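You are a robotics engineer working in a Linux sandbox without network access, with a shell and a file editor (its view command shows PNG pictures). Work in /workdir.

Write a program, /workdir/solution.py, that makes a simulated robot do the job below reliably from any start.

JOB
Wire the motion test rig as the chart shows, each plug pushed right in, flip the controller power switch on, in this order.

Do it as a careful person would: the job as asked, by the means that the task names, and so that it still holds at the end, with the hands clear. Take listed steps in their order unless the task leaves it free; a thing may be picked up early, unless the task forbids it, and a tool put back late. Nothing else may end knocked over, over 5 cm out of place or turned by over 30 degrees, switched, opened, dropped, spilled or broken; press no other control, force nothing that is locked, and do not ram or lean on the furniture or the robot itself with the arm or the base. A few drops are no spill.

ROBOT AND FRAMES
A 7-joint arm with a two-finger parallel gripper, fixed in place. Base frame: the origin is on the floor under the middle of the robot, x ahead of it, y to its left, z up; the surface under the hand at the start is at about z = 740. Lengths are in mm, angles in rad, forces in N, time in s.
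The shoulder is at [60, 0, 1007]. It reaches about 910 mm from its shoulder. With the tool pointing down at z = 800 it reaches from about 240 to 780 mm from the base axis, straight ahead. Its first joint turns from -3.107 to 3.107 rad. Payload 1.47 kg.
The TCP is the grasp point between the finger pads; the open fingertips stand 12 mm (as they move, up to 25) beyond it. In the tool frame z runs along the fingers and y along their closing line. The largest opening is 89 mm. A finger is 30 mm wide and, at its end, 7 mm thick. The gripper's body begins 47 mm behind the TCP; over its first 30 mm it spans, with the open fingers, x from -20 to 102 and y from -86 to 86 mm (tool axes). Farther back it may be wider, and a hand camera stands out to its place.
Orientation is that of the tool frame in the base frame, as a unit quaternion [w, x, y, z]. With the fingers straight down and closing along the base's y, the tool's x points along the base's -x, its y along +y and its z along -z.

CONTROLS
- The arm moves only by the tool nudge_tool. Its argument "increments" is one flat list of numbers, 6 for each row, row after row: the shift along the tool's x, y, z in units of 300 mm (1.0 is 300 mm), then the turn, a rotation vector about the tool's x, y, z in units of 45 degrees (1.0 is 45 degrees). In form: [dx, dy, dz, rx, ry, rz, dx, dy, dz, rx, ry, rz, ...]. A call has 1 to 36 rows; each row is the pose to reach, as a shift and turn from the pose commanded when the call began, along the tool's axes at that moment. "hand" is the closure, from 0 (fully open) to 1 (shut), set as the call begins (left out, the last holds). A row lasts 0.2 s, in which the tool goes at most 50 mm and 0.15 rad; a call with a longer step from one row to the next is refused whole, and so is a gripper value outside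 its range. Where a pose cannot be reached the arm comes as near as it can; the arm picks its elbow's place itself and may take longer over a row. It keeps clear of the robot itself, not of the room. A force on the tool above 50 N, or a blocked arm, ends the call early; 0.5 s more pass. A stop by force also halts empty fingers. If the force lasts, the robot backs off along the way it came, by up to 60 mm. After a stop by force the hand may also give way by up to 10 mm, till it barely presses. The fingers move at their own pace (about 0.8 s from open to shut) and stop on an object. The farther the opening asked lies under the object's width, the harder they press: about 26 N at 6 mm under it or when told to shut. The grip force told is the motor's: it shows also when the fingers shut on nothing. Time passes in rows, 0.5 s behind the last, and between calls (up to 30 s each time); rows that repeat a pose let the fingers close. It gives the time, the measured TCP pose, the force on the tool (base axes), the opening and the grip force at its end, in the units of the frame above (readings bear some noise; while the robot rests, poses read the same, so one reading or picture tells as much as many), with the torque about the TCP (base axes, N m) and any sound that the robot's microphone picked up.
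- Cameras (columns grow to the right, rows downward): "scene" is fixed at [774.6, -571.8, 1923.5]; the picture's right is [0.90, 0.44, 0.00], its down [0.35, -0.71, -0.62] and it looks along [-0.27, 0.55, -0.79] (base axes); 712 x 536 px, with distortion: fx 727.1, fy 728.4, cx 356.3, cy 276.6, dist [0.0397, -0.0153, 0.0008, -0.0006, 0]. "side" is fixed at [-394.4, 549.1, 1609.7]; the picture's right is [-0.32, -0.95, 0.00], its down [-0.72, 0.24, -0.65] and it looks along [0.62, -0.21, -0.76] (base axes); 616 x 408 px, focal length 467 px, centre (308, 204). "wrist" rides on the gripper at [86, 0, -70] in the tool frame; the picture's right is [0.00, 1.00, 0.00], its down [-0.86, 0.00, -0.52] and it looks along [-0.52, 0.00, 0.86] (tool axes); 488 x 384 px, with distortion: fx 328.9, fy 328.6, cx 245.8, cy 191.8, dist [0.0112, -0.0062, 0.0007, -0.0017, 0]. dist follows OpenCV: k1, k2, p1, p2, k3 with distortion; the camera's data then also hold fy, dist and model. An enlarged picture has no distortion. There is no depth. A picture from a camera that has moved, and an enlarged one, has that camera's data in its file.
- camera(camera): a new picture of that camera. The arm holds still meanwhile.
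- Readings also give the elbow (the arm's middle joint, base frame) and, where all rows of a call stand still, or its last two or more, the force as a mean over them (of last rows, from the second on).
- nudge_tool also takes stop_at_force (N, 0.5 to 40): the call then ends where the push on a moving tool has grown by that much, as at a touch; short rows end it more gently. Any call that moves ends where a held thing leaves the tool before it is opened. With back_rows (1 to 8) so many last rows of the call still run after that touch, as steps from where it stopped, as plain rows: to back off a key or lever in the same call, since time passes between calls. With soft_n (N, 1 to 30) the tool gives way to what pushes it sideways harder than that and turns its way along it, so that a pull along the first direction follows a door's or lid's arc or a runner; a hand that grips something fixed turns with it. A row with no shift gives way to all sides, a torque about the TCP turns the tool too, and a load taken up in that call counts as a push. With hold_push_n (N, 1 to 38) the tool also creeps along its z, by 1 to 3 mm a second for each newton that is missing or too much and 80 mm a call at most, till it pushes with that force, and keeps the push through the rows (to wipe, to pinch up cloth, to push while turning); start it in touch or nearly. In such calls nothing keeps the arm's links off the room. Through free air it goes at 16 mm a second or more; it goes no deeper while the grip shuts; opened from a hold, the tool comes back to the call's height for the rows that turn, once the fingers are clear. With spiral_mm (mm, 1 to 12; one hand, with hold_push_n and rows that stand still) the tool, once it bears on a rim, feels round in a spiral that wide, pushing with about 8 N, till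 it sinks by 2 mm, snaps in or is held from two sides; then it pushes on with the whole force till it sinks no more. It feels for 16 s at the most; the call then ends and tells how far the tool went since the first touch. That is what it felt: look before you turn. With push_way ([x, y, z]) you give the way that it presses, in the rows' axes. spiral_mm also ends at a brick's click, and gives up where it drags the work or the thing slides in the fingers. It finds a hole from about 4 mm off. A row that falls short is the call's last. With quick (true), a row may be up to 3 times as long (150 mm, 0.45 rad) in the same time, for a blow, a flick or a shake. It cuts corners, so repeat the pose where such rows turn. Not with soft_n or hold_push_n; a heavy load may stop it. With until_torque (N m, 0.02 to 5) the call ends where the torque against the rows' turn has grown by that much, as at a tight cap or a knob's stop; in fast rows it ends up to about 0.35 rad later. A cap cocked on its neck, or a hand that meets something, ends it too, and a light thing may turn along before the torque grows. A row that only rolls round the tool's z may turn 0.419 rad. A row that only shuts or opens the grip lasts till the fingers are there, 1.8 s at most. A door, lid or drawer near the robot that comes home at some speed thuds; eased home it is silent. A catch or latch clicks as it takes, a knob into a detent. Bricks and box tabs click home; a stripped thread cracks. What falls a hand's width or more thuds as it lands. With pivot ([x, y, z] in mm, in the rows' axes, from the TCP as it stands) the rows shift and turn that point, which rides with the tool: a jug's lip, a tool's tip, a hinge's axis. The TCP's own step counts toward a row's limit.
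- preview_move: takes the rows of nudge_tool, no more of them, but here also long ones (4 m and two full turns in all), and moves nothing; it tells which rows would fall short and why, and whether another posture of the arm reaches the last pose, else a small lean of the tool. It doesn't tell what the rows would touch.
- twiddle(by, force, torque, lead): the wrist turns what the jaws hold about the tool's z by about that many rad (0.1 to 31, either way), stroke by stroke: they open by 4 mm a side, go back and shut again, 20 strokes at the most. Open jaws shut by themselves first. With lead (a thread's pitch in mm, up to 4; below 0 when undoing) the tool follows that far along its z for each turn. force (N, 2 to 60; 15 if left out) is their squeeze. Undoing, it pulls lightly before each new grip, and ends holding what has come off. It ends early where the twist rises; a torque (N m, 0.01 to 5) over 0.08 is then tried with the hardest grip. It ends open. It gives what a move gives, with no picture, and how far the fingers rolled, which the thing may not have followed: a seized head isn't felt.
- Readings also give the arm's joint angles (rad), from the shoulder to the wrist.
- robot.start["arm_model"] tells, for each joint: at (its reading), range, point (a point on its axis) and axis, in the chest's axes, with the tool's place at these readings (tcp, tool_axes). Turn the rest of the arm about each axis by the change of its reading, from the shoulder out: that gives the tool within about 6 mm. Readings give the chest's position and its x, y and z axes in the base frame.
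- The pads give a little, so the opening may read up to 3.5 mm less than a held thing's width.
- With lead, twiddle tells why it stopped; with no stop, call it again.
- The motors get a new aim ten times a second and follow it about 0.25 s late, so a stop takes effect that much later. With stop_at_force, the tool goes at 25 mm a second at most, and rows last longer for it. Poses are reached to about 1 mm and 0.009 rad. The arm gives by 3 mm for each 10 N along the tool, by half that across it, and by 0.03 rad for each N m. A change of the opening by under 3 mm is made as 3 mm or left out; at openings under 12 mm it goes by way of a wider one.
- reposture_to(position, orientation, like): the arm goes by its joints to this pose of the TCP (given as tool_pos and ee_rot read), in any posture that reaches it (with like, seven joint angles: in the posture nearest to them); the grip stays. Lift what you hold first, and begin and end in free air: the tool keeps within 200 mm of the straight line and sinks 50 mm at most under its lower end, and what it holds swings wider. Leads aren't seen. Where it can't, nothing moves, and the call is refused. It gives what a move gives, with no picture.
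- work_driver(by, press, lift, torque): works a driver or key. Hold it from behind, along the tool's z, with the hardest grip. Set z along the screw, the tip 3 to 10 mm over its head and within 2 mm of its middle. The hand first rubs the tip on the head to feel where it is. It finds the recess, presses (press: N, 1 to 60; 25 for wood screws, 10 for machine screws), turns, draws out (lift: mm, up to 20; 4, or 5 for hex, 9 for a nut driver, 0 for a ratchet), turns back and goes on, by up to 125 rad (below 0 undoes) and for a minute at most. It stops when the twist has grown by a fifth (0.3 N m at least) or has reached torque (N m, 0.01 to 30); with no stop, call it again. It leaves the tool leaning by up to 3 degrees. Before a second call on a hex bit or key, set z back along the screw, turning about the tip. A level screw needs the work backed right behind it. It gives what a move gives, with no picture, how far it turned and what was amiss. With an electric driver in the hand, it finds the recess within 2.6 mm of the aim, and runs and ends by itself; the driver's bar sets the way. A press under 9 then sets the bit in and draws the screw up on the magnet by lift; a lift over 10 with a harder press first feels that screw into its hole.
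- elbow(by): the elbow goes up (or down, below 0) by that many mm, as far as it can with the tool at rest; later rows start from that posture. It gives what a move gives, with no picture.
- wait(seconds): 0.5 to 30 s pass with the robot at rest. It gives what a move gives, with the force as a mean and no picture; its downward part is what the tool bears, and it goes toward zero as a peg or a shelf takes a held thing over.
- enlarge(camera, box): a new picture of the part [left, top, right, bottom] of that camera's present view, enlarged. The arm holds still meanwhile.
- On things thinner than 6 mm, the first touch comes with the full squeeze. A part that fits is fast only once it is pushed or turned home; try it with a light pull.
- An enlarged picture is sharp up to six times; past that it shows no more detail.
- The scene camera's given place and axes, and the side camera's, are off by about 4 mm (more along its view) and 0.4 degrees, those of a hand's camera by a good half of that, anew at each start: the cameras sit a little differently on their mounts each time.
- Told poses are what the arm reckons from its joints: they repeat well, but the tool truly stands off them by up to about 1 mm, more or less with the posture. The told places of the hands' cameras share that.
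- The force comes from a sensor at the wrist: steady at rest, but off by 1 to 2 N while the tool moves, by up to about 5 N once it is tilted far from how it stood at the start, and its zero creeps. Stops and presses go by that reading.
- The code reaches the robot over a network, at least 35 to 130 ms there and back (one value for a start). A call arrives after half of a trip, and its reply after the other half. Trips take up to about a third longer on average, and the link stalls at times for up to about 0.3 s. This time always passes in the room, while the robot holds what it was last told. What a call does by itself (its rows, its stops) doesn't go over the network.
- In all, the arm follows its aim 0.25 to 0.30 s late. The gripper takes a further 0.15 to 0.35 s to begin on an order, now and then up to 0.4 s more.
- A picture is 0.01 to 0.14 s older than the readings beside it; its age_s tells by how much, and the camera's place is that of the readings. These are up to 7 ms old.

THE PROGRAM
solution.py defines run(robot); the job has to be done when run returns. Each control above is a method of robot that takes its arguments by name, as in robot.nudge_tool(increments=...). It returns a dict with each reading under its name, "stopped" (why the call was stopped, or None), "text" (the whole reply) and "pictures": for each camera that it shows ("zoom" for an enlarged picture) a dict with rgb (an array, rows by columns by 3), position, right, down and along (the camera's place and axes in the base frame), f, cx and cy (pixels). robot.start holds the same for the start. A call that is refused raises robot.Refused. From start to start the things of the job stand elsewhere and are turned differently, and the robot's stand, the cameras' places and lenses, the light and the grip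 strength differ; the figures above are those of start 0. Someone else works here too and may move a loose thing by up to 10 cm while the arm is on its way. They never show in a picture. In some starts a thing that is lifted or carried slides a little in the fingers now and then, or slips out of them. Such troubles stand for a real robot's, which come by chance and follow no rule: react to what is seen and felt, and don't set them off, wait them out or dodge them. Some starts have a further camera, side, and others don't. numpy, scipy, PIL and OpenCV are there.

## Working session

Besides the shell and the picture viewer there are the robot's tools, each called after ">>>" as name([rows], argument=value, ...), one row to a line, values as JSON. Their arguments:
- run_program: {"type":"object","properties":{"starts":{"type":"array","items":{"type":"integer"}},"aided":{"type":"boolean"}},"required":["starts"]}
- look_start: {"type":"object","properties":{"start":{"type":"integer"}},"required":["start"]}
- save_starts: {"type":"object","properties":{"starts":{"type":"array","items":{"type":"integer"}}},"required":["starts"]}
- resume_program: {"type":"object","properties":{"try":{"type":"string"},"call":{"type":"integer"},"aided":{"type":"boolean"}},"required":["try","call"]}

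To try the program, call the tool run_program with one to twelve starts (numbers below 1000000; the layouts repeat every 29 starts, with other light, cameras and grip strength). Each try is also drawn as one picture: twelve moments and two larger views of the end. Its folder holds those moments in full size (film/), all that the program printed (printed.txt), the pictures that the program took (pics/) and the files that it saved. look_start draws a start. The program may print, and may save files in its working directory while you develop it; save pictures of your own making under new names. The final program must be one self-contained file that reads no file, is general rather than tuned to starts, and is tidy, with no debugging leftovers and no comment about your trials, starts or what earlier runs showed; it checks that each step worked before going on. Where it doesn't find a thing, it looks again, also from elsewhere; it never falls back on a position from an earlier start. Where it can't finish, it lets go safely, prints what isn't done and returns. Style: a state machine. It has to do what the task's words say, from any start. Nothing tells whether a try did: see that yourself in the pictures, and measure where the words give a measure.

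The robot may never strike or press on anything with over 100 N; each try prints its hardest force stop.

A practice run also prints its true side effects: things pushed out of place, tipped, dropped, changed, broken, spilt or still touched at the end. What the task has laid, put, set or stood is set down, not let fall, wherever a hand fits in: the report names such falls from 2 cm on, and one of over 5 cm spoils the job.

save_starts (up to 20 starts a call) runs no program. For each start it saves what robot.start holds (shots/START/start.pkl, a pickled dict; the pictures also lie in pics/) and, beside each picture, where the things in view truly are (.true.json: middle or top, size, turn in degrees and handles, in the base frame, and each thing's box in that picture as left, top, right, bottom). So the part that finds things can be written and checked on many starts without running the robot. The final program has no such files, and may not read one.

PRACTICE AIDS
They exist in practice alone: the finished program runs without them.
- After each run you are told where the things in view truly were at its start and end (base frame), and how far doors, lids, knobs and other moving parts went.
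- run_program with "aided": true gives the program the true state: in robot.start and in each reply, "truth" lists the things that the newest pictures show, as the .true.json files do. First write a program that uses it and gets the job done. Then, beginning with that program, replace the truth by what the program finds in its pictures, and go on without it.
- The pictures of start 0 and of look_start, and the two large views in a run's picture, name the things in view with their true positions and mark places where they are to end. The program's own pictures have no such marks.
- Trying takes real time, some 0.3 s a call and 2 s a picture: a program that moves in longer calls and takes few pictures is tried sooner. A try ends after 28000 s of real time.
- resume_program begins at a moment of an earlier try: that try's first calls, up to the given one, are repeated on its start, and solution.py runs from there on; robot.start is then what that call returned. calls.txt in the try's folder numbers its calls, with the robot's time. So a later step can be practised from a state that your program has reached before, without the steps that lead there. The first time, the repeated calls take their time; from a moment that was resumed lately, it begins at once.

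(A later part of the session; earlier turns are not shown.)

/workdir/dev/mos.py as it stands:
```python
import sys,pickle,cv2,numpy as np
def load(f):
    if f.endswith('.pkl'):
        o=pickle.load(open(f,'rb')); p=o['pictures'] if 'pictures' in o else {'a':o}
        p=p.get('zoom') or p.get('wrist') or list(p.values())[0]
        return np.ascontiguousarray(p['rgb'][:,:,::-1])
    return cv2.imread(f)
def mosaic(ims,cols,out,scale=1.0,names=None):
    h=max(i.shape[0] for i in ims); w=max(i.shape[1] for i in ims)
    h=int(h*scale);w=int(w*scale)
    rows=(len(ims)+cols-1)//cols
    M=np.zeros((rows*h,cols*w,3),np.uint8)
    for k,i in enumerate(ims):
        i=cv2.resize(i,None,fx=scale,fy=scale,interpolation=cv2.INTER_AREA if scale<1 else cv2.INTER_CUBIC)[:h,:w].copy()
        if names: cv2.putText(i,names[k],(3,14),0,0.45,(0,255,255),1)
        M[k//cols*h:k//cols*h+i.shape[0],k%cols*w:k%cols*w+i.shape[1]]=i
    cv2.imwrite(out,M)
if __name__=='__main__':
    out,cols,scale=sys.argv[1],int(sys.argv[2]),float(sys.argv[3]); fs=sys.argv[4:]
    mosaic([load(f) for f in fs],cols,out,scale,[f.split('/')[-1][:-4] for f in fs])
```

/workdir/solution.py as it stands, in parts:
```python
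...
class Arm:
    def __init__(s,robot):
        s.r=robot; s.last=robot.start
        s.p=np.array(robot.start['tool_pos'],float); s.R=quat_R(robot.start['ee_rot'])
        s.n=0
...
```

View /workdir/view/a.png

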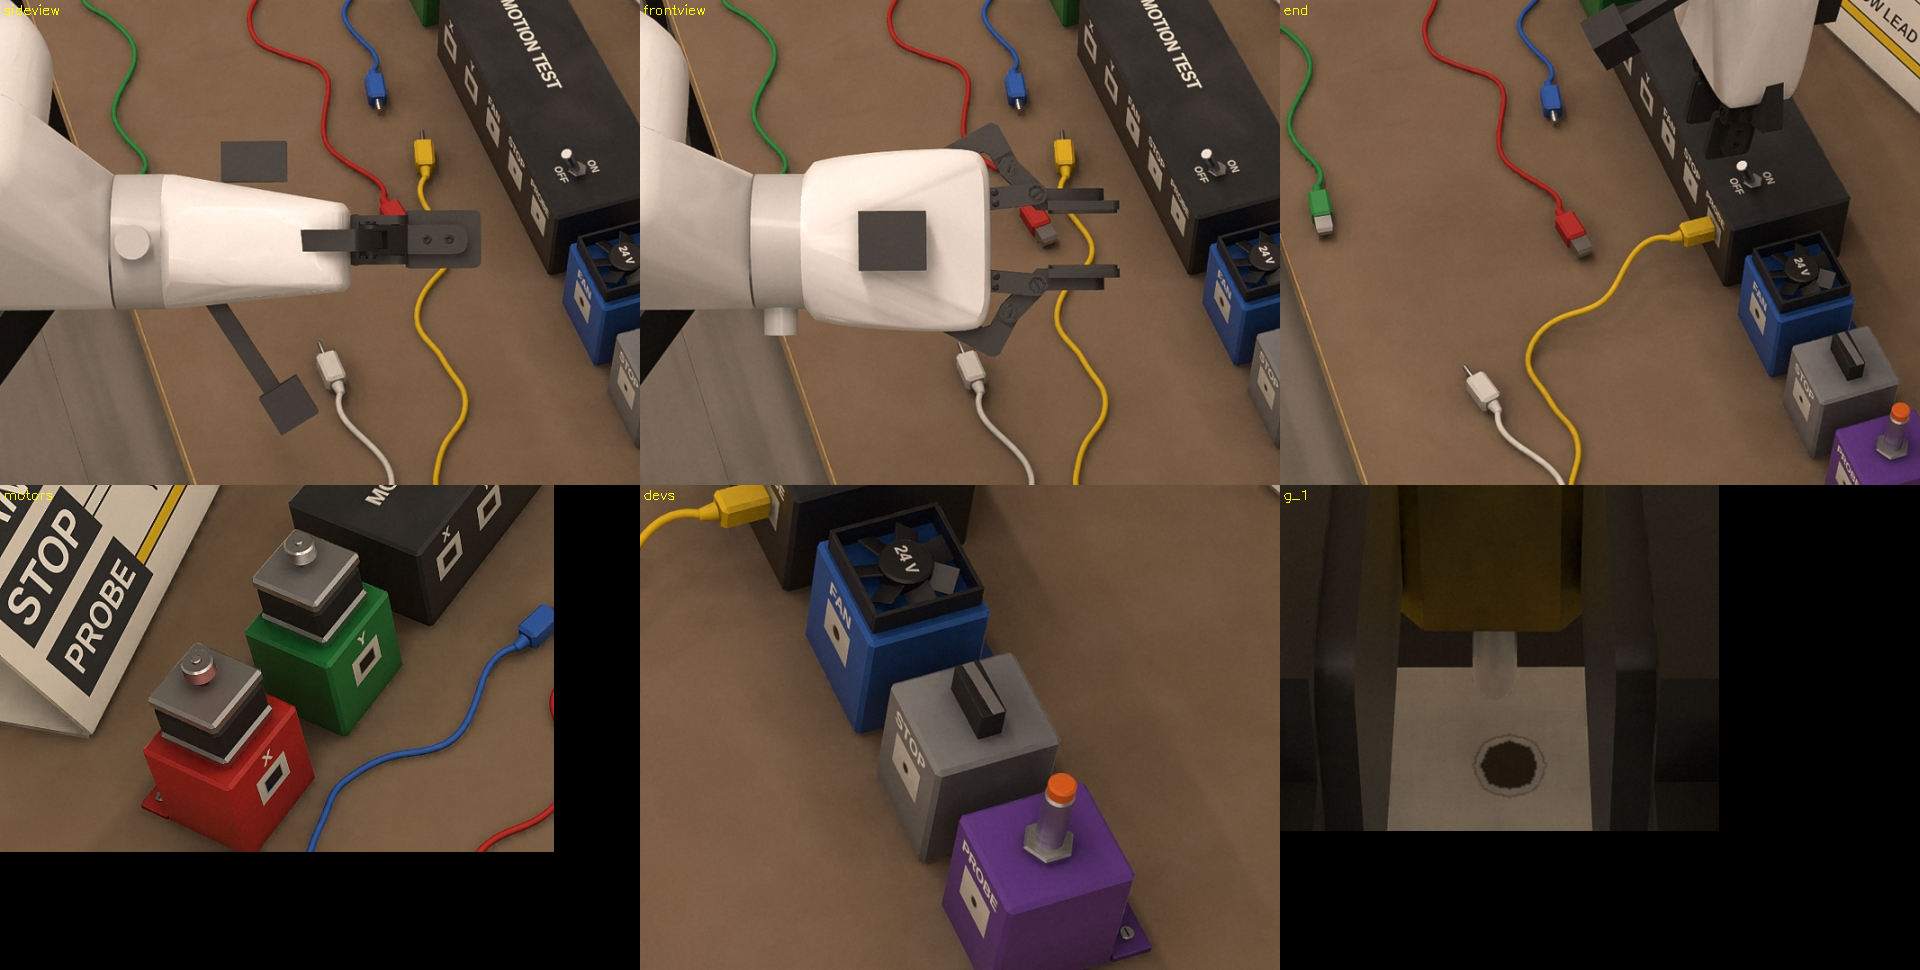

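```bash
cd /workdir; mkdir -p src; cat > src/00_head.py <<'EOF'
"""Wire the motion test rig as its chart shows, then switch the controller on.

Lengths are in mm, angles in rad, forces in N.  Rig coordinates are (u, v, z):
u runs to the left along the row of sockets, v into the rig, z is the height.
"""
import itertools
from dataclasses import dataclass, field

import cv2
import numpy as np
from scipy import ndimage
from scipy.optimize import least_squares, minimize
from scipy.spatial import ConvexHull, cKDTree
from scipy.spatial.transform import Rotation

UP = np.array([0.0, 0.0, 1.0])
TABLE_Z = 740.0

EOF
cat > src/10_geom.py <<'EOF'

# ---------------------------------------------------------------- geometry

def unit(v):
    v = np.asarray(v, float)
    return v / np.linalg.norm(v)


def wrap(angle):
    return (angle + np.pi) % (2 * np.pi) - np.pi


def level(heading):
    return np.array([np.cos(heading), np.sin(heading), 0.0])


def turn(axis, angle):
    x, y, z = axis
    k = np.array([[0, -z, y], [z, 0, -x], [-y, x, 0]])
    return np.eye(3) + np.sin(angle) * k + (1 - np.cos(angle)) * k @ k


def rotvec(matrix):
    return Rotation.from_matrix(matrix).as_rotvec()


def at_height(point, z):
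    return np.array([point[0], point[1], z], float)


def tool_axes(heading, pitch=0.0, roll=0.0):
    """Fingers down, camera looking along heading.  Pitch swings the fingertips
    forward; roll, about the heading, swings them to the left."""
    ahead, left = level(heading), level(heading + np.pi / 2)
    return turn(ahead, roll) @ turn(left, -pitch) @ np.column_stack([-ahead, left, -UP])


def pose_of(reply):
    w, x, y, z = reply["ee_rot"]
    return np.array(reply["tool_pos"], float), Rotation.from_quat([x, y, z, w]).as_matrix()


class View:
    """A picture with its camera's place, axes and lens."""

    def __init__(self, data):
        self.rgb = np.ascontiguousarray(data["rgb"], np.uint8)
        self.origin = np.array(data["position"], float)
        self.axes = np.array([unit(data[k]) for k in ("right", "down", "along")])
        self.focal = np.array([data["f"], data.get("fy", data["f"])], float)
        self.centre = np.array([data["cx"], data["cy"]], float)
        self.dist = np.array(data.get("dist", np.zeros(5)), float)
        self.size = np.array(self.rgb.shape[1::-1])

    def _distort(self, n):
        k1, k2, p1, p2, k3 = self.dist[:5]
        x, y = n[..., 0], n[..., 1]
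        r2 = np.minimum(x * x + y * y, 2.0)
        gain = 1 + r2 * (k1 + r2 * (k2 + r2 * k3))
        return np.stack([x * gain + 2 * p1 * x * y + p2 * (r2 + 2 * x * x),
                         y * gain + p1 * (r2 + 2 * y * y) + 2 * p2 * x * y], -1)

    def project(self, points):
        """Pixel coordinates in which whole numbers are the pixels' middles."""
        c = (np.asarray(points, float) - self.origin) @ self.axes.T
        n = c[..., :2] / np.maximum(c[..., 2:], 1.0)
        return (self._distort(n) if self.dist.any() else n) * self.focal + self.centre - 0.5

    def rays(self, pixels):
        seen = (np.asarray(pixels, float) + 0.5 - self.centre) / self.focal
        n = seen.copy()
        for _ in range(5):
            n += seen - self._distort(n)
        return n @ self.axes[:2] + self.axes[2]

    def on_level(self, pixels, z):
        rays = self.rays(pixels)
        return self.origin + rays * (z - self.origin[2]) / np.minimum(rays[..., 2:], -1e-3)

    def shows(self, points, border=0):
        px = self.project(points)
        return ((px >= border) & (px <= self.size - 1 - border)).all(-1)

    def sample(self, image, points):
        """The image's values at the projections of a 2-D array of points."""
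        px = self.project(points).astype(np.float32)
        return cv2.remap(image, px[..., 0], px[..., 1], cv2.INTER_LINEAR, borderValue=0)


class Kinematics:
    """The arm's joints, from the model told at the start."""

    def __init__(self, start):
        model, chest = start["arm_model"], np.array(start["chest position"])
        axes = np.array(start["chest axes"], float)
        self.rest = np.array(model["at"])
        self.limits = np.array(model["range"])
        self.points = np.array(model["point"]) @ axes + chest
        self.axes = np.array([unit(a) for a in model["axis"]]) @ axes
        self.tcp = np.array(model["tcp"]) @ axes + chest
        self.tool = (np.array(model["tool_axes"]) @ axes).T
        self.shoulder = self.points[1]

    def forward(self, joints):
        rot, shift, points, axes = np.eye(3), np.zeros(3), [], []
        for point, axis, angle in zip(self.points, self.axes, joints - self.rest):
            points.append(rot @ point + shift)
            axes.append(rot @ axis)
            step = turn(axis, angle)
            shift = shift + rot @ (point - step @ point)
            rot = rot @ step
        return rot @ self.tcp + shift, rot @ self.tool, np.array(points), np.array(axes)

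    def solve(self, position, axes, guess, margin=0.08):
        """Joint angles near guess for this pose, or None."""
        low, high = self.limits[:, 0] + margin, self.limits[:, 1] - margin
        low[3] = 0.6    # keeps the elbow bent
        joints = np.clip(guess, low, high)
        for _ in range(40):
            tcp, tool, points, spins = self.forward(joints)
            error = np.r_[position - tcp, 300 * rotvec(axes @ tool.T)]
            if np.linalg.norm(error) < 0.3:
                return joints
            jacobian = np.vstack([np.cross(spins, tcp - points).T, 300 * spins.T])
            free = np.ones(7, bool)
            for _ in range(3):
                j = jacobian * free
                step = j.T @ np.linalg.solve(j @ j.T + 25 * np.eye(6), error)
                stuck = ((joints <= low) & (step < 0)) | ((joints >= high) & (step > 0))
                if not stuck.any():
                    break
                free &= ~stuck
            joints = np.clip(joints + step * min(1, 0.3 / (np.abs(step).max() + 1e-9)), low, high)
        return None

    def azimuth(self, position):
        return np.arctan2(position[1] - self.shoulder[1], position[0] - self.shoulder[0])

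    def posture(self, position, axes, side=None):
        """An elbow-up posture for this pose, or None.  With the camera facing
        outward the last joint is near an end of its range; side (+1 or -1)
        picks that end."""
        azimuth = self.azimuth(position)
        spin = wrap(azimuth - np.arctan2(axes[1, 0], axes[0, 0]))
        if side is not None and spin * side < -np.pi / 2:
            spin += 2 * np.pi * side
        return self.solve(position, axes, np.array([azimuth, 0.4, 0, 1.7, 0, 0.9, spin]))

EOF
cat > src/20_arm.py <<'EOF'

# --------------------------------------------------------------------- arm

FULL_OPENING = 89.0
CAMERA_AT = np.array([86.0, 0.0, -70.0])    # tool frame
MAX_ROWS = 36


class Arm:
    """Moves in base coordinates, and pictures from the hand's camera."""

    def __init__(self, robot):
        self.robot = robot
        self.kin = Kinematics(robot.start)
        self.reply = robot.start
        self.position, self.axes = pose_of(robot.start)    # as commanded
        self.mount = np.zeros(6)    # the camera's shift and turn on its mount, tool frame
        self.lens = View(robot.start["pictures"]["wrist"])

    @property
    def joints(self):
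        return np.array(self.reply["joint angles"], float)

    @property
    def opening(self):
        return self.reply["gripper_width"]

    @property
    def force(self):
        return np.array(self.reply["ft_force"], float)

    def measured(self):
        return pose_of(self.reply)

    def resync(self):
        self.position, self.axes = self.measured()

    def send(self, poses, **options):
        """One call through these poses; True unless it was stopped."""
        rows = [np.r_[(p - self.position) @ self.axes / 300, rotvec(self.axes.T @ a) / (np.pi / 4)]
                for p, a in poses]
        self.reply = self.robot.nudge_tool(increments=np.ravel(rows).tolist(), **options)
        if self.reply["stopped"]:
            self.resync()
            return False
        self.position, self.axes = poses[-1]
        return True

    def follow(self, path, step=40.0, swing=0.13, **options):
        """Straight lines through the poses of path; True unless stopped."""
        poses, (p0, a0) = [], (self.position, self.axes)
        for p1, a1 in path:
            spin = rotvec(a0.T @ a1)
            count = int(max(np.linalg.norm(p1 - p0) / step, np.linalg.norm(spin) / swing)) + 1
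            poses += [(p0 + (p1 - p0) * k, a0 @ Rotation.from_rotvec(spin * k).as_matrix())
                      for k in np.arange(1, count + 1) / count]
            p0, a0 = p1, a1
        return all(self.send(poses[i:i + MAX_ROWS], **options) for i in range(0, len(poses), MAX_ROWS))

    def move(self, position, axes=None, **options):
        return self.follow([(np.array(position, float), self.axes if axes is None else axes)], **options)

    def settle(self, within=0.6):
        """In free air, take out what the tool stands off the commanded pose."""
        goal = self.position, self.axes
        for attempt in range(4):
            position, axes = self.measured()
            off = np.linalg.norm(goal[0] - position), np.linalg.norm(rotvec(axes.T @ goal[1]))
            if off[0] < within and off[1] < 0.012:
                return True
            if attempt == 3 or off[0] > 15 or off[1] > 0.12:
                break
            self.resync()
            if not self.move(*goal):
                return False
        return off[0] < 2.0 and off[1] < 0.03

    def set_opening(self, width):
        return self.send([(self.position, self.axes)], hand=float(np.clip(1 - width / FULL_OPENING, 0, 1)))

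    def reposture(self, position, axes, joints):
        x, y, z, w = Rotation.from_matrix(axes).as_quat().tolist()
        try:
            self.reply = self.robot.reposture_to(position=position.tolist(), orientation=[w, x, y, z],
                                                 like=joints.tolist())
        except self.robot.Refused:
            return False
        self.resync()
        return not self.reply["stopped"]

    def _mounted(self, view):
        axes = self.measured()[1]
        view.origin = view.origin + axes @ self.mount[:3]
        view.axes = view.axes @ Rotation.from_rotvec(axes @ self.mount[3:]).as_matrix().T
        view.tool = self.measured()
        view.opening = self.opening
        return view

    def look(self):
        self.reply = self.robot.camera(camera="wrist")
        return self._mounted(View(self.reply["pictures"]["wrist"]))

    def look_closely(self, point, zoom):
        """An enlarged picture around a point."""
        position, axes = self.measured()
        start_position, start_axes = pose_of(self.robot.start)
        middle = self.lens.project(start_position + start_axes @ ((point - position) @ axes))
        half = self.lens.size / (2 * zoom)
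        middle = np.clip(middle, half, self.lens.size - half)
        box = [int(round(v)) for v in np.r_[middle - half, middle + half]]
        self.reply = self.robot.enlarge(camera="wrist", box=box)
        return self._mounted(View(self.reply["pictures"]["zoom"]))

EOF
cat > dev/col1.py <<'EOF'
import pickle
def run(robot):
    a=Arm(robot); K=a.kin; D={'start':{k:v for k,v in robot.start.items()}}
    T=robot.start['truth']
    sw=[t for t in T if 'switch' in t['name']][0]
    ax=unit(sw['axis']); fw=np.array([ax[1],-ax[0],0]); piv=np.array(sw['pivot']); piv[2]=0
    phi=np.arctan2(fw[1],fw[0])
    def keep(n,v): D[n]=dict(v.__dict__); D[n]['truth']=a.reply.get('truth')
    def goto(p,R,side=None):
        q=K.posture(p,R,side)
        if q is None: print('no ik',p); return False
        if abs(q[6]-a.joints[6])>2.5:
            a.move(at_height(a.position,max(1020,a.position[2])))
            ph=at_height(p,1020); qh=K.posture(ph,R,side)
            if qh is None or not a.reposture(ph,R,qh): print('refused'); return False
        a.move(at_height(a.position,max(p[2],a.position[2])))
        a.follow([(at_height(p,a.position[2]),R),(p,R)]); return a.settle()
    c=K.azimuth(piv+ax*50)
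    for k,da in enumerate((0.8,0,-0.8)):
        az=c+da; r=min(420,(piv@fw-K.shoulder@fw-250)/max(0.75,np.cos(az-phi)))
        goto(at_height(K.shoulder+level(az)*r,1080),tool_axes(az-0.25)); keep(f'sv{k}',a.look())
    for k,u in enumerate((-170,-20,130,280)):
        p=piv+ax*u-fw*150+UP*900
        h=min(phi,K.azimuth(p)-0.1)
        goto(p,tool_axes(h,0.15),-1); keep(f'pl{k}',a.look())
    p=piv-fw*70+UP*900; goto(p,tool_axes(phi),-1); keep('sw',a.look_closely(piv+UP*815,5))
    P=[t for t in T if 'plug' in t['name']]
    rng=np.random.default_rng(int(abs(robot.start['tool_pos'][0]*10)))
    n=0
    for k in rng.permutation(10):
        t=P[k]; c=np.array(t['centre']); h=np.radians(t['yaw']+90)
        if (c-piv)@fw>-105 or np.linalg.norm((c-K.shoulder)[:2])>660 or n>=4: continue
        if any(o is not t and np.linalg.norm(c-o['centre'])<55 for o in P): continue
        n+=1
        off={'red':9,'gre':9,'blu':11}.get(t['name'][:3],8.5)
        pitch=rng.choice([0,0,0.12,0.25]); back=rng.uniform(17,22); lift=rng.uniform(2.5,5.5)
        R=tool_axes(h,pitch)
        face=at_height(c+level(h)*off,747)
        loc=np.array([-back,0,25.3+15*np.tan(pitch)-(7-lift)/np.cos(pitch)+ (back)*np.tan(pitch)])
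        g=face-R@loc
        a.move(at_height(a.position,920)); a.set_opening(28)
        if not goto(at_height(g,920),R): continue
        a.move(g+UP*80); a.settle(); keep(f'hv{k}',a.look()); keep(f'hz{k}',a.look_closely(c,2.5))
        a.move(g+UP*18); a.settle(); ok=a.move(g,step=5,stop_at_force=4); a.set_opening(0); w=a.opening; gp=a.measured()
        a.move(a.position+UP*25,step=10)
        keep(f'ih{k}',a.look_closely(a.position+a.axes@[-8,0,20],4.5)); D[f'ih{k}'].update(grasp=gp,face=face,name=t['name'],pitch=pitch)
        print(t['name'],ok,w,a.opening,round(pitch,2),a.reply['time'])
        a.move(gp[0]+UP*.5,step=8); a.set_opening(28)
    a.move(at_height(a.position,920))
    pickle.dump(D,open('data.pkl','wb'))
EOF
cat src/00_head.py src/10_geom.py src/20_arm.py dev/col1.py > solution.py
```

```text
(no output)
```

>>> run_program(starts=[10,15,9,4,27,28], aided=true)

```text
start 10: the program crashed; ended at 5 s after 3 calls; force stops 0; side effects: none; picture: runs/007_start10/film.png
truly, at the start (base frame, mm): red lead middle [28.0, 563.0, 743.0]; red plug middle [-108.0, 688.0, 747.0], turned 47.0 degrees; red plug middle [165.0, 438.0, 747.0], turned -131.0 degrees; green lead middle [148.0, 555.0, 744.0]; green plug middle [-12.0, 651.0, 747.0], turned 63.0 degrees; green plug middle [293.0, 438.0, 747.0], turned -135.0 degrees; blue lead middle [116.0, 512.0, 743.0]; blue plug middle [50.0, 682.0, 747.0], turned 20.0 degrees; blue plug middle [195.0, 347.0, 747.0], turned -153.0 degrees; white lead middle [263.0, 306.0, 743.0]; white plug middle [113.0, 414.0, 747.0], turned 54.0 degrees; white plug middle [414.0, 197.0, 747.0], turned -126.0 degrees; yellow lead middle [578.0, 300.0, 743.0]; yellow plug middle [433.0, 416.0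, 747.0], turned 51.0 degrees; yellow plug middle [723.0, 185.0, 747.0], turned -129.0 degrees; controller power switch middle [412.0, 512.0, 818.0], turned to -0.0 degrees (shut 0.0, open 50.0)
truly, at the end (base frame, mm): red lead middle [28.0, 563.0, 743.0]; red plug middle [-108.0, 688.0, 747.0], turned 47.0 degrees; red plug middle [165.0, 438.0, 747.0], turned -131.0 degrees; green lead middle [148.0, 555.0, 744.0]; green plug middle [-12.0, 651.0, 747.0], turned 63.0 degrees; green plug middle [293.0, 438.0, 747.0], turned -135.0 degrees; blue lead middle [116.0, 512.0, 743.0]; blue plug middle [50.0, 682.0, 747.0], turned 20.0 degrees; blue plug middle [195.0, 347.0, 747.0], turned -153.0 degrees; white lead middle [263.0, 306.0, 743.0]; white plug middle [113.0, 414.0, 747.0], turned 54.0 degrees; white plug middle [414.0, 197.0, 747.0], turned -126.0 degrees; yellow lead middle [578.0, 300.0, 743.0]; yellow plug middle [433.0, 416.0, 747.0], turned 51.0 degrees; yellow plug middle [723.0, 185.0, 747.0], turned -129.0 degrees; controller power switch middle [412.0, 512.0, 818.0], turned to -0.0 degrees (shut 0.0, open 50.0)
truly, parts that move: controller power switch turns from 0 (shut) to 50 (open) degrees: -0 at the start, -0 to -0 on the way, -0 at the end
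Traceback (most recent call last):
  File "solution.py", line 300, in run
    goto(at_height(K.shoulder+level(az)*r,1080),tool_axes(az-0.25)); keep(f'sv{k}',a.look())
                                                                                   ~~~~~~^^
  File "solution.py", line 267, in look
    return self._mounted(View(self.reply["pictures"]["wrist"]))
           ~~~~~~~~~~~~~^^^^^^^^^^^^^^^^^^^^^^^^^^^^^^^^^^^^^^^
  File "solution.py", line 258, in _mounted
    axes = self.measured()[1]
           ~~~~~~~~~~~~~^^
  File "solution.py", line 199, in measured
    return pose_of(self.reply)
  File "solution.py", line 57, in pose_of
    w, x, y, z = reply["ee_rot"]
                 ~~~~~^^^^^^^^^^
KeyError: 'ee_rot'

start 15: the program crashed; ended at 7 s after 6 calls; force stops 0; side effects: none; picture: runs/007_start15/film.png
truly, at the start (base frame, mm): red lead middle [71.0, 512.0, 744.0]; red plug middle [-16.0, 676.0, 747.0], turned 32.0 degrees; red plug middle [177.0, 361.0, 747.0], turned -148.0 degrees; green lead middle [59.0, 491.0, 743.0]; green plug middle [-94.0, 595.0, 747.0], turned 56.0 degrees; green plug middle [212.0, 387.0, 747.0], turned -124.0 degrees; blue lead middle [184.0, 512.0, 743.0]; blue plug middle [33.0, 616.0, 747.0], turned 55.0 degrees; blue plug middle [334.0, 408.0, 747.0], turned -125.0 degrees; white lead middle [537.0, 174.0, 743.0]; white plug middle [399.0, 297.0, 747.0], turned 49.0 degrees; white plug middle [676.0, 51.0, 747.0], turned -131.0 degrees; yellow lead middle [430.0, 210.0, 743.0]; yellow plug middle [308.0, 349.0, 747.0], turned 41.0 degrees; yellow plug middle [553.0, 70.0, 747.0], turned -139.0 degrees; controller power switch middle [448.0, 405.0, 818.0], turned to -0.0 degrees (shut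 0.0, open 50.0)
truly, at the end (base frame, mm): red lead middle [71.0, 512.0, 744.0]; red plug middle [-16.0, 676.0, 747.0], turned 32.0 degrees; red plug middle [177.0, 361.0, 747.0], turned -148.0 degrees; green lead middle [59.0, 491.0, 743.0]; green plug middle [-94.0, 595.0, 747.0], turned 56.0 degrees; green plug middle [212.0, 387.0, 747.0], turned -124.0 degrees; blue lead middle [184.0, 512.0, 743.0]; blue plug middle [33.0, 616.0, 747.0], turned 55.0 degrees; blue plug middle [334.0, 408.0, 747.0], turned -125.0 degrees; white lead middle [537.0, 174.0, 743.0]; white plug middle [399.0, 297.0, 747.0], turned 49.0 degrees; white plug middle [676.0, 51.0, 747.0], turned -131.0 degrees; yellow lead middle [430.0, 210.0, 743.0]; yellow plug middle [308.0, 349.0, 747.0], turned 41.0 degrees; yellow plug middle [553.0, 70.0, 747.0], turned -139.0 degrees; controller power switch middle [448.0, 405.0, 818.0], turned to -0.0 degrees (shut 0.0, open 50.0)
truly, parts that move: controller power switch turns from 0 (shut) to 50 (open) degrees: -0 at the start, -0 to -0 on the way, -0 at the end
Traceback (most recent call last):
  File "solution.py", line 300, in run
    goto(at_height(K.shoulder+level(az)*r,1080),tool_axes(az-0.25)); keep(f'sv{k}',a.look())
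                                                                                   ~~~~~~^^
  File "solution.py", line 267, in look
    return self._mounted(View(self.reply["pictures"]["wrist"]))
           ~~~~~~~~~~~~~^^^^^^^^^^^^^^^^^^^^^^^^^^^^^^^^^^^^^^^
  File "solution.py", line 258, in _mounted
    axes = self.measured()[1]
           ~~~~~~~~~~~~~^^
  File "solution.py", line 199, in measured
    return pose_of(self.reply)
  File "solution.py", line 57, in pose_of
    w, x, y, z = reply["ee_rot"]
                 ~~~~~^^^^^^^^^^
KeyError: 'ee_rot'

start 9: the program crashed; ended at 6 s after 6 calls; force stops 0; side effects: none; picture: runs/007_start9/film.png
truly, at the start (base frame, mm): red lead middle [353.0, 356.0, 743.0]; red plug middle [351.0, 541.0, 747.0], turned 0.0 degrees; red plug middle [355.0, 171.0, 747.0], turned -180.0 degrees; green lead middle [515.0, 269.0, 750.0]; green plug middle [509.0, 455.0, 747.0], turned 1.0 degrees; green plug middle [516.0, 85.0, 747.0], turned -179.0 degrees; blue lead middle [564.0, 403.0, 743.0]; blue plug middle [642.0, 569.0, 747.0], turned -18.0 degrees; blue plug middle [528.0, 221.0, 747.0], turned 162.0 degrees; white lead middle [454.0, -25.0, 743.0]; white plug middle [509.0, 152.0, 747.0], turned -17.0 degrees; white plug middle [399.0, -202.0, 747.0], turned 163.0 degrees; yellow lead middle [559.0, -166.0, 743.0]; yellow plug middle [529.0, 17.0, 747.0], turned 9.0 degrees; yellow plug middle [589.0, -349.0, 747.0], turned -171.0 degrees; controller power switch middle [603.0, 70.0, 818.0], turned to -0.0 degrees (shut 0.0, open 50.0)
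truly, at the end (base frame, mm): red lead middle [353.0, 356.0, 743.0]; red plug middle [351.0, 541.0, 747.0], turned 0.0 degrees; red plug middle [355.0, 171.0, 747.0], turned -180.0 degrees; green lead middle [515.0, 269.0, 750.0]; green plug middle [509.0, 455.0, 747.0], turned 1.0 degrees; green plug middle [516.0, 85.0, 747.0], turned -179.0 degrees; blue lead middle [564.0, 403.0, 743.0]; blue plug middle [642.0, 569.0, 747.0], turned -18.0 degrees; blue plug middle [528.0, 221.0, 747.0], turned 162.0 degrees; white lead middle [454.0, -25.0, 743.0]; white plug middle [509.0, 152.0, 747.0], turned -17.0 degrees; white plug middle [399.0, -202.0, 747.0], turned 163.0 degrees; yellow lead middle [559.0, -166.0, 743.0]; yellow plug middle [529.0, 17.0, 747.0], turned 9.0 degrees; yellow plug middle [589.0, -349.0, 747.0], turned -171.0 degrees; controller power switch middle [603.0, 70.0, 818.0], turned to -0.0 degrees (shut 0.0, open 50.0)
truly, parts that move: controller power switch turns from 0 (shut) to 50 (open) degrees: -0 at the start, -0 to -0 on the way, -0 at the end
Traceback (most recent call last):
  File "solution.py", line 300, in run
    goto(at_height(K.shoulder+level(az)*r,1080),tool_axes(az-0.25)); keep(f'sv{k}',a.look())
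                                                                                   ~~~~~~^^
  File "solution.py", line 267, in look
    return self._mounted(View(self.reply["pictures"]["wrist"]))
           ~~~~~~~~~~~~~^^^^^^^^^^^^^^^^^^^^^^^^^^^^^^^^^^^^^^^
  File "solution.py", line 258, in _mounted
    axes = self.measured()[1]
           ~~~~~~~~~~~~~^^
  File "solution.py", line 199, in measured
    return pose_of(self.reply)
  File "solution.py", line 57, in pose_of
    w, x, y, z = reply["ee_rot"]
                 ~~~~~^^^^^^^^^^
KeyError: 'ee_rot'

start 4: the program crashed; ended at 7 s after 6 calls; force stops 0; side effects: none; picture: runs/007_start4/film.png
truly, at the start (base frame, mm): red lead middle [36.0, 542.0, 746.0]; red plug middle [-101.0, 667.0, 747.0], turned 51.0 degrees; red plug middle [186.0, 434.0, 747.0], turned -129.0 degrees; green lead middle [106.0, 491.0, 747.0]; green plug middle [-52.0, 587.0, 747.0], turned 59.0 degrees; green plug middle [266.0, 397.0, 747.0], turned -121.0 degrees; blue lead middle [118.0, 408.0, 743.0]; blue plug middle [7.0, 555.0, 747.0], turned 37.0 degrees; blue plug middle [228.0, 262.0, 747.0], turned -143.0 degrees; white lead middle [530.0, 142.0, 744.0]; white plug middle [370.0, 233.0, 747.0], turned 68.0 degrees; white plug middle [672.0, 23.0, 747.0], turned -136.0 degrees; yellow lead middle [451.0, 260.0, 743.0]; yellow plug middle [352.0, 415.0, 747.0], turned 36.0 degrees; yellow plug middle [551.0, 104.0, 747.0], turned -141.0 degrees; controller power switch middle [448.0, 405.0, 818.0], turned to -0.0 degrees (shut 0.0, open 50.0)
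truly, at the end (base frame, mm): red lead middle [36.0, 542.0, 746.0]; red plug middle [-101.0, 667.0, 747.0], turned 51.0 degrees; red plug middle [186.0, 434.0, 747.0], turned -129.0 degrees; green lead middle [106.0, 491.0, 747.0]; green plug middle [-52.0, 587.0, 747.0], turned 59.0 degrees; green plug middle [266.0, 397.0, 747.0], turned -121.0 degrees; blue lead middle [118.0, 408.0, 743.0]; blue plug middle [7.0, 555.0, 747.0], turned 37.0 degrees; blue plug middle [228.0, 262.0, 747.0], turned -143.0 degrees; white lead middle [530.0, 142.0, 744.0]; white plug middle [370.0, 233.0, 747.0], turned 68.0 degrees; white plug middle [672.0, 23.0, 747.0], turned -136.0 degrees; yellow lead middle [451.0, 260.0, 743.0]; yellow plug middle [352.0, 415.0, 747.0], turned 36.0 degrees; yellow plug middle [551.0, 104.0, 747.0], turned -141.0 degrees; controller power switch middle [448.0, 405.0, 818.0], turned to -0.0 degrees (shut 0.0, open 50.0)
truly, parts that move: controller power switch turns from 0 (shut) to 50 (open) degrees: -0 at the start, -0 to -0 on the way, -0 at the end
Traceback (most recent call last):
  File "solution.py", line 300, in run
    goto(at_height(K.shoulder+level(az)*r,1080),tool_axes(az-0.25)); keep(f'sv{k}',a.look())
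                                                                                   ~~~~~~^^
  File "solution.py", line 267, in look
    return self._mounted(View(self.reply["pictures"]["wrist"]))
           ~~~~~~~~~~~~~^^^^^^^^^^^^^^^^^^^^^^^^^^^^^^^^^^^^^^^
  File "solution.py", line 258, in _mounted
    axes = self.measured()[1]
           ~~~~~~~~~~~~~^^
  File "solution.py", line 199, in measured
    return pose_of(self.reply)
  File "solution.py", line 57, in pose_of
    w, x, y, z = reply["ee_rot"]
                 ~~~~~^^^^^^^^^^
KeyError: 'ee_rot'

start 27: the program crashed; ended at 5 s after 3 calls; force stops 0; side effects: none; picture: runs/007_start27/film.png
truly, at the start (base frame, mm): red lead middle [65.0, 559.0, 743.0]; red plug middle [-50.0, 703.0, 747.0], turned 39.0 degrees; red plug middle [181.0, 415.0, 747.0], turned -141.0 degrees; green lead middle [229.0, 609.0, 743.0]; green plug middle [127.0, 764.0, 747.0], turned 33.0 degrees; green plug middle [331.0, 455.0, 747.0], turned -147.0 degrees; blue lead middle [157.0, 547.0, 743.0]; blue plug middle [19.0, 668.0, 747.0], turned 49.0 degrees; blue plug middle [294.0, 427.0, 747.0], turned -131.0 degrees; white lead middle [463.0, 209.0, 743.0]; white plug middle [360.0, 363.0, 747.0], turned 34.0 degrees; white plug middle [566.0, 55.0, 747.0], turned -146.0 degrees; yellow lead middle [563.0, 304.0, 743.0]; yellow plug middle [417.0, 418.0, 747.0], turned 52.0 degrees; yellow plug middle [709.0, 190.0, 747.0], turned -128.0 degrees; controller power switch middle [483.0, 512.0, 818.0], turned to -0.0 degrees (shut 0.0, open 50.0)
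truly, at the end (base frame, mm): red lead middle [65.0, 559.0, 743.0]; red plug middle [-50.0, 703.0, 747.0], turned 39.0 degrees; red plug middle [181.0, 415.0, 747.0], turned -141.0 degrees; green lead middle [229.0, 609.0, 743.0]; green plug middle [127.0, 764.0, 747.0], turned 33.0 degrees; green plug middle [331.0, 455.0, 747.0], turned -147.0 degrees; blue lead middle [157.0, 547.0, 743.0]; blue plug middle [19.0, 668.0, 747.0], turned 49.0 degrees; blue plug middle [294.0, 427.0, 747.0], turned -131.0 degrees; white lead middle [463.0, 209.0, 743.0]; white plug middle [360.0, 363.0, 747.0], turned 34.0 degrees; white plug middle [566.0, 55.0, 747.0], turned -146.0 degrees; yellow lead middle [563.0, 304.0, 743.0]; yellow plug middle [417.0, 418.0, 747.0], turned 52.0 degrees; yellow plug middle [709.0, 190.0, 747.0], turned -128.0 degrees; controller power switch middle [483.0, 512.0, 818.0], turned to -0.0 degrees (shut 0.0, open 50.0)
truly, parts that move: controller power switch turns from 0 (shut) to 50 (open) degrees: -0 at the start, -0 to -0 on the way, -0 at the end
Traceback (most recent call last):
  File "solution.py", line 300, in run
    goto(at_height(K.shoulder+level(az)*r,1080),tool_axes(az-0.25)); keep(f'sv{k}',a.look())
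                                                                                   ~~~~~~^^
  File "solution.py", line 267, in look
    return self._mounted(View(self.reply["pictures"]["wrist"]))
           ~~~~~~~~~~~~~^^^^^^^^^^^^^^^^^^^^^^^^^^^^^^^^^^^^^^^
  File "solution.py", line 258, in _mounted
    axes = self.measured()[1]
           ~~~~~~~~~~~~~^^
  File "solution.py", line 199, in measured
    return pose_of(self.reply)
  File "solution.py", line 57, in pose_of
    w, x, y, z = reply["ee_rot"]
                 ~~~~~^^^^^^^^^^
KeyError: 'ee_rot'

start 28: the program crashed; ended at 7 s after 5 calls; force stops 0; side effects: none; picture: runs/007_start28/film.png
truly, at the start (base frame, mm): red lead middle [32.0, 553.0, 743.0]; red plug middle [-66.0, 710.0, 747.0], turned 32.0 degrees; red plug middle [130.0, 396.0, 747.0], turned -148.0 degrees; green lead middle [61.0, 403.0, 743.0]; green plug middle [-69.0, 534.0, 747.0], turned 45.0 degrees; green plug middle [191.0, 271.0, 747.0], turned -135.0 degrees; blue lead middle [194.0, 587.0, 743.0]; blue plug middle [103.0, 748.0, 747.0], turned 35.0 degrees; blue plug middle [314.0, 448.0, 747.0], turned -145.0 degrees; white lead middle [447.0, 246.0, 743.0]; white plug middle [315.0, 377.0, 747.0], turned 45.0 degrees; white plug middle [579.0, 115.0, 747.0], turned -135.0 degrees; yellow lead middle [352.0, 292.0, 743.0]; yellow plug middle [232.0, 433.0, 747.0], turned 41.0 degrees; yellow plug middle [473.0, 151.0, 747.0], turned -140.0 degrees; controller power switch middle [412.0, 441.0, 818.0], turned to -0.0 degrees (shut 0.0, open 50.0)
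truly, at the end (base frame, mm): red lead middle [32.0, 553.0, 743.0]; red plug middle [-66.0, 710.0, 747.0], turned 32.0 degrees; red plug middle [130.0, 396.0, 747.0], turned -148.0 degrees; green lead middle [61.0, 403.0, 743.0]; green plug middle [-69.0, 534.0, 747.0], turned 45.0 degrees; green plug middle [191.0, 271.0, 747.0], turned -135.0 degrees; blue lead middle [194.0, 587.0, 743.0]; blue plug middle [103.0, 748.0, 747.0], turned 35.0 degrees; blue plug middle [314.0, 448.0, 747.0], turned -145.0 degrees; white lead middle [447.0, 246.0, 743.0]; white plug middle [315.0, 377.0, 747.0], turned 45.0 degrees; white plug middle [579.0, 115.0, 747.0], turned -135.0 degrees; yellow lead middle [352.0, 292.0, 743.0]; yellow plug middle [232.0, 433.0, 747.0], turned 41.0 degrees; yellow plug middle [473.0, 151.0, 747.0], turned -140.0 degrees
truly, parts that move: controller power switch turns from 0 (shut) to 50 (open) degrees: -0 at the start, -0 to -0 on the way, -0 at the end
Traceback (most recent call last):
  File "solution.py", line 300, in run
    goto(at_height(K.shoulder+level(az)*r,1080),tool_axes(az-0.25)); keep(f'sv{k}',a.look())
                                                                                   ~~~~~~^^
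  File "solution.py", line 267, in look
    return self._mounted(View(self.reply["pictures"]["wrist"]))
           ~~~~~~~~~~~~~^^^^^^^^^^^^^^^^^^^^^^^^^^^^^^^^^^^^^^^
  File "solution.py", line 258, in _mounted
    axes = self.measured()[1]
           ~~~~~~~~~~~~~^^
  File "solution.py", line 199, in measured
    return pose_of(self.reply)
  File "solution.py", line 57, in pose_of
    w, x, y, z = reply["ee_rot"]
                 ~~~~~^^^^^^^^^^
KeyError: 'ee_rot'
```

```bash
cd /workdir; python3 - <<'EOF'
s=open('src/20_arm.py').read()
s=s.replace('''        self.reply = self.robot.camera(camera="wrist")
        return self._mounted(View(self.reply["pictures"]["wrist"]))''','''        return self._mounted(View(self.robot.camera(camera="wrist")["pictures"]["wrist"]))''')
s=s.replace('''        self.reply = self.robot.enlarge(camera="wrist", box=box)
        return self._mounted(View(self.reply["pictures"]["zoom"]))''','''        return self._mounted(View(self.robot.enlarge(camera="wrist", box=box)["pictures"]["zoom"]))''')
open('src/20_arm.py','w').write(s)
EOF
rm -rf runs/007_*; cat src/00_head.py src/10_geom.py src/20_arm.py dev/col1.py > solution.py
```

```text
(no output)
```

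>>> run_program(starts=[10], aided=true)

```text
start 10: the program ran to its end; ended at 113 s after 113 calls; force stops 0; side effects: none; picture: runs/008_start10/film.png
truly, at the start (base frame, mm): red lead middle [28.0, 563.0, 743.0]; red plug middle [-108.0, 688.0, 747.0], turned 47.0 degrees; red plug middle [165.0, 438.0, 747.0], turned -131.0 degrees; green lead middle [148.0, 555.0, 744.0]; green plug middle [-12.0, 651.0, 747.0], turned 63.0 degrees; green plug middle [293.0, 438.0, 747.0], turned -135.0 degrees; blue lead middle [116.0, 512.0, 743.0]; blue plug middle [50.0, 682.0, 747.0], turned 20.0 degrees; blue plug middle [195.0, 347.0, 747.0], turned -153.0 degrees; white lead middle [263.0, 306.0, 743.0]; white plug middle [113.0, 414.0, 747.0], turned 54.0 degrees; white plug middle [414.0, 197.0, 747.0], turned -126.0 degrees; yellow lead middle [578.0, 300.0, 743.0]; yellow plug middle [433.0, 416.0, 747.0], turned 51.0 degrees; yellow plug middle [723.0, 185.0, 747.0], turned -129.0 degrees; controller power switch middle [412.0, 512.0, 818.0], turned to -0.0 degrees (shut 0.0, open 50.0)
truly, at the end (base frame, mm): red lead middle [28.0, 562.0, 743.0]; red plug middle [-108.0, 688.0, 747.0], turned 47.0 degrees; red plug middle [165.0, 438.0, 747.0], turned -131.0 degrees; green lead middle [147.0, 554.0, 744.0]; green plug middle [-12.0, 651.0, 747.0], turned 63.0 degrees; green plug middle [293.0, 438.0, 747.0], turned -135.0 degrees; blue lead middle [118.0, 512.0, 743.0]; blue plug middle [50.0, 682.0, 747.0], turned 20.0 degrees; blue plug middle [197.0, 347.0, 747.0], turned -151.0 degrees; white lead middle [264.0, 306.0, 743.0]; white plug middle [114.0, 415.0, 747.0], turned 54.0 degrees; white plug middle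 [416.0, 198.0, 747.0], turned -126.0 degrees; yellow lead middle [578.0, 300.0, 743.0]; yellow plug middle [433.0, 416.0, 747.0], turned 51.0 degrees; yellow plug middle [723.0, 185.0, 747.0], turned -129.0 degrees
truly, parts that move: controller power switch turns from 0 (shut) to 50 (open) degrees: -0 at the start, -0 to -0 on the way, -0 at the end
white plug True 14.0 14.0 0.0 52.1
red plug True 15.2 15.2 0.0 67.9
white plug True 14.0 14.0 0.25 88.8
green plug True 14.7 14.7 0.25 109.3
```

```bash
cd /workdir; cat > dev/lib.py <<'EOF'
import glob,pickle,sys,os
sys.path.insert(0,'/workdir/dev')
from mos import mosaic
import cv2,numpy as np
def load_src():
    g={'__name__':'sol'}
    import types
    m=types.ModuleType('sol'); sys.modules['sol']=m
    for f in sorted(glob.glob('/workdir/src/*.py')): exec(compile(open(f).read(),f,'exec'),m.__dict__)
    return m
S=load_src()
def V(d):
    v=S.View.__new__(S.View); v.__dict__.update(d); return v
def data(f):
    D=pickle.load(open(f,'rb')); return {k:(V(v) if isinstance(v,dict) and 'rgb' in v else v) for k,v in D.items()}
def bgr(v): return np.ascontiguousarray(v.rgb[:,:,::-1])
EOF
python3 - <<'EOF'
import sys; sys.path.insert(0,'dev')
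from lib import *
D=data(glob.glob('runs/008*/data.pkl')[0]); ks=[k for k in D if k!='start' and not k.startswith('hv')]
mosaic([bgr(D[k]) for k in ks],4,'view/a.png',0.85,ks)
EOF
```

```text
(no output)
```

View /workdir/view/a.png

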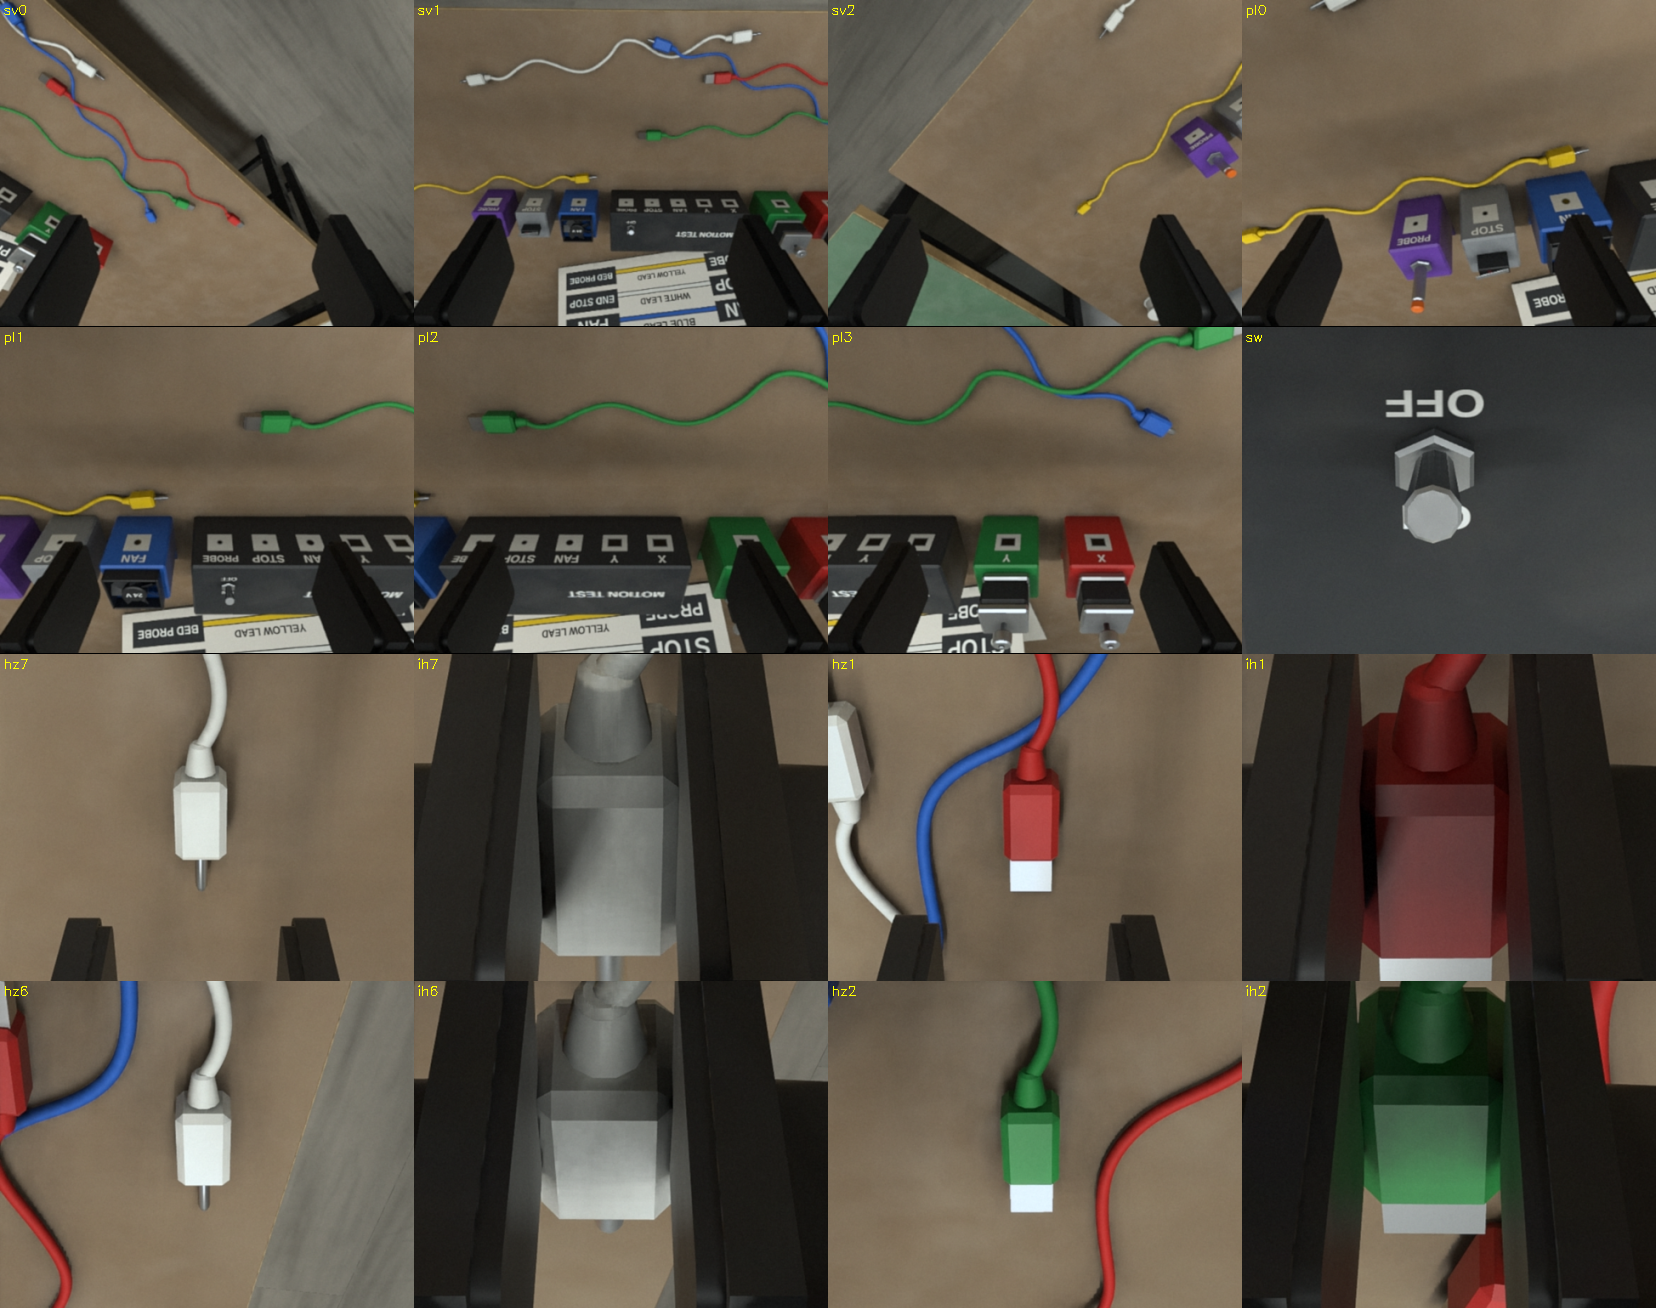

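```bash
cd /workdir; sed -i 's/(0.8,0,-0.8)/(0.6,0,-0.6)/; s/\[-8,0,20\],4.5/[-10,0,20],3.2/' dev/col1.py; cat src/00_head.py src/10_geom.py src/20_arm.py dev/col1.py > solution.py
```

```text
(no output)
```

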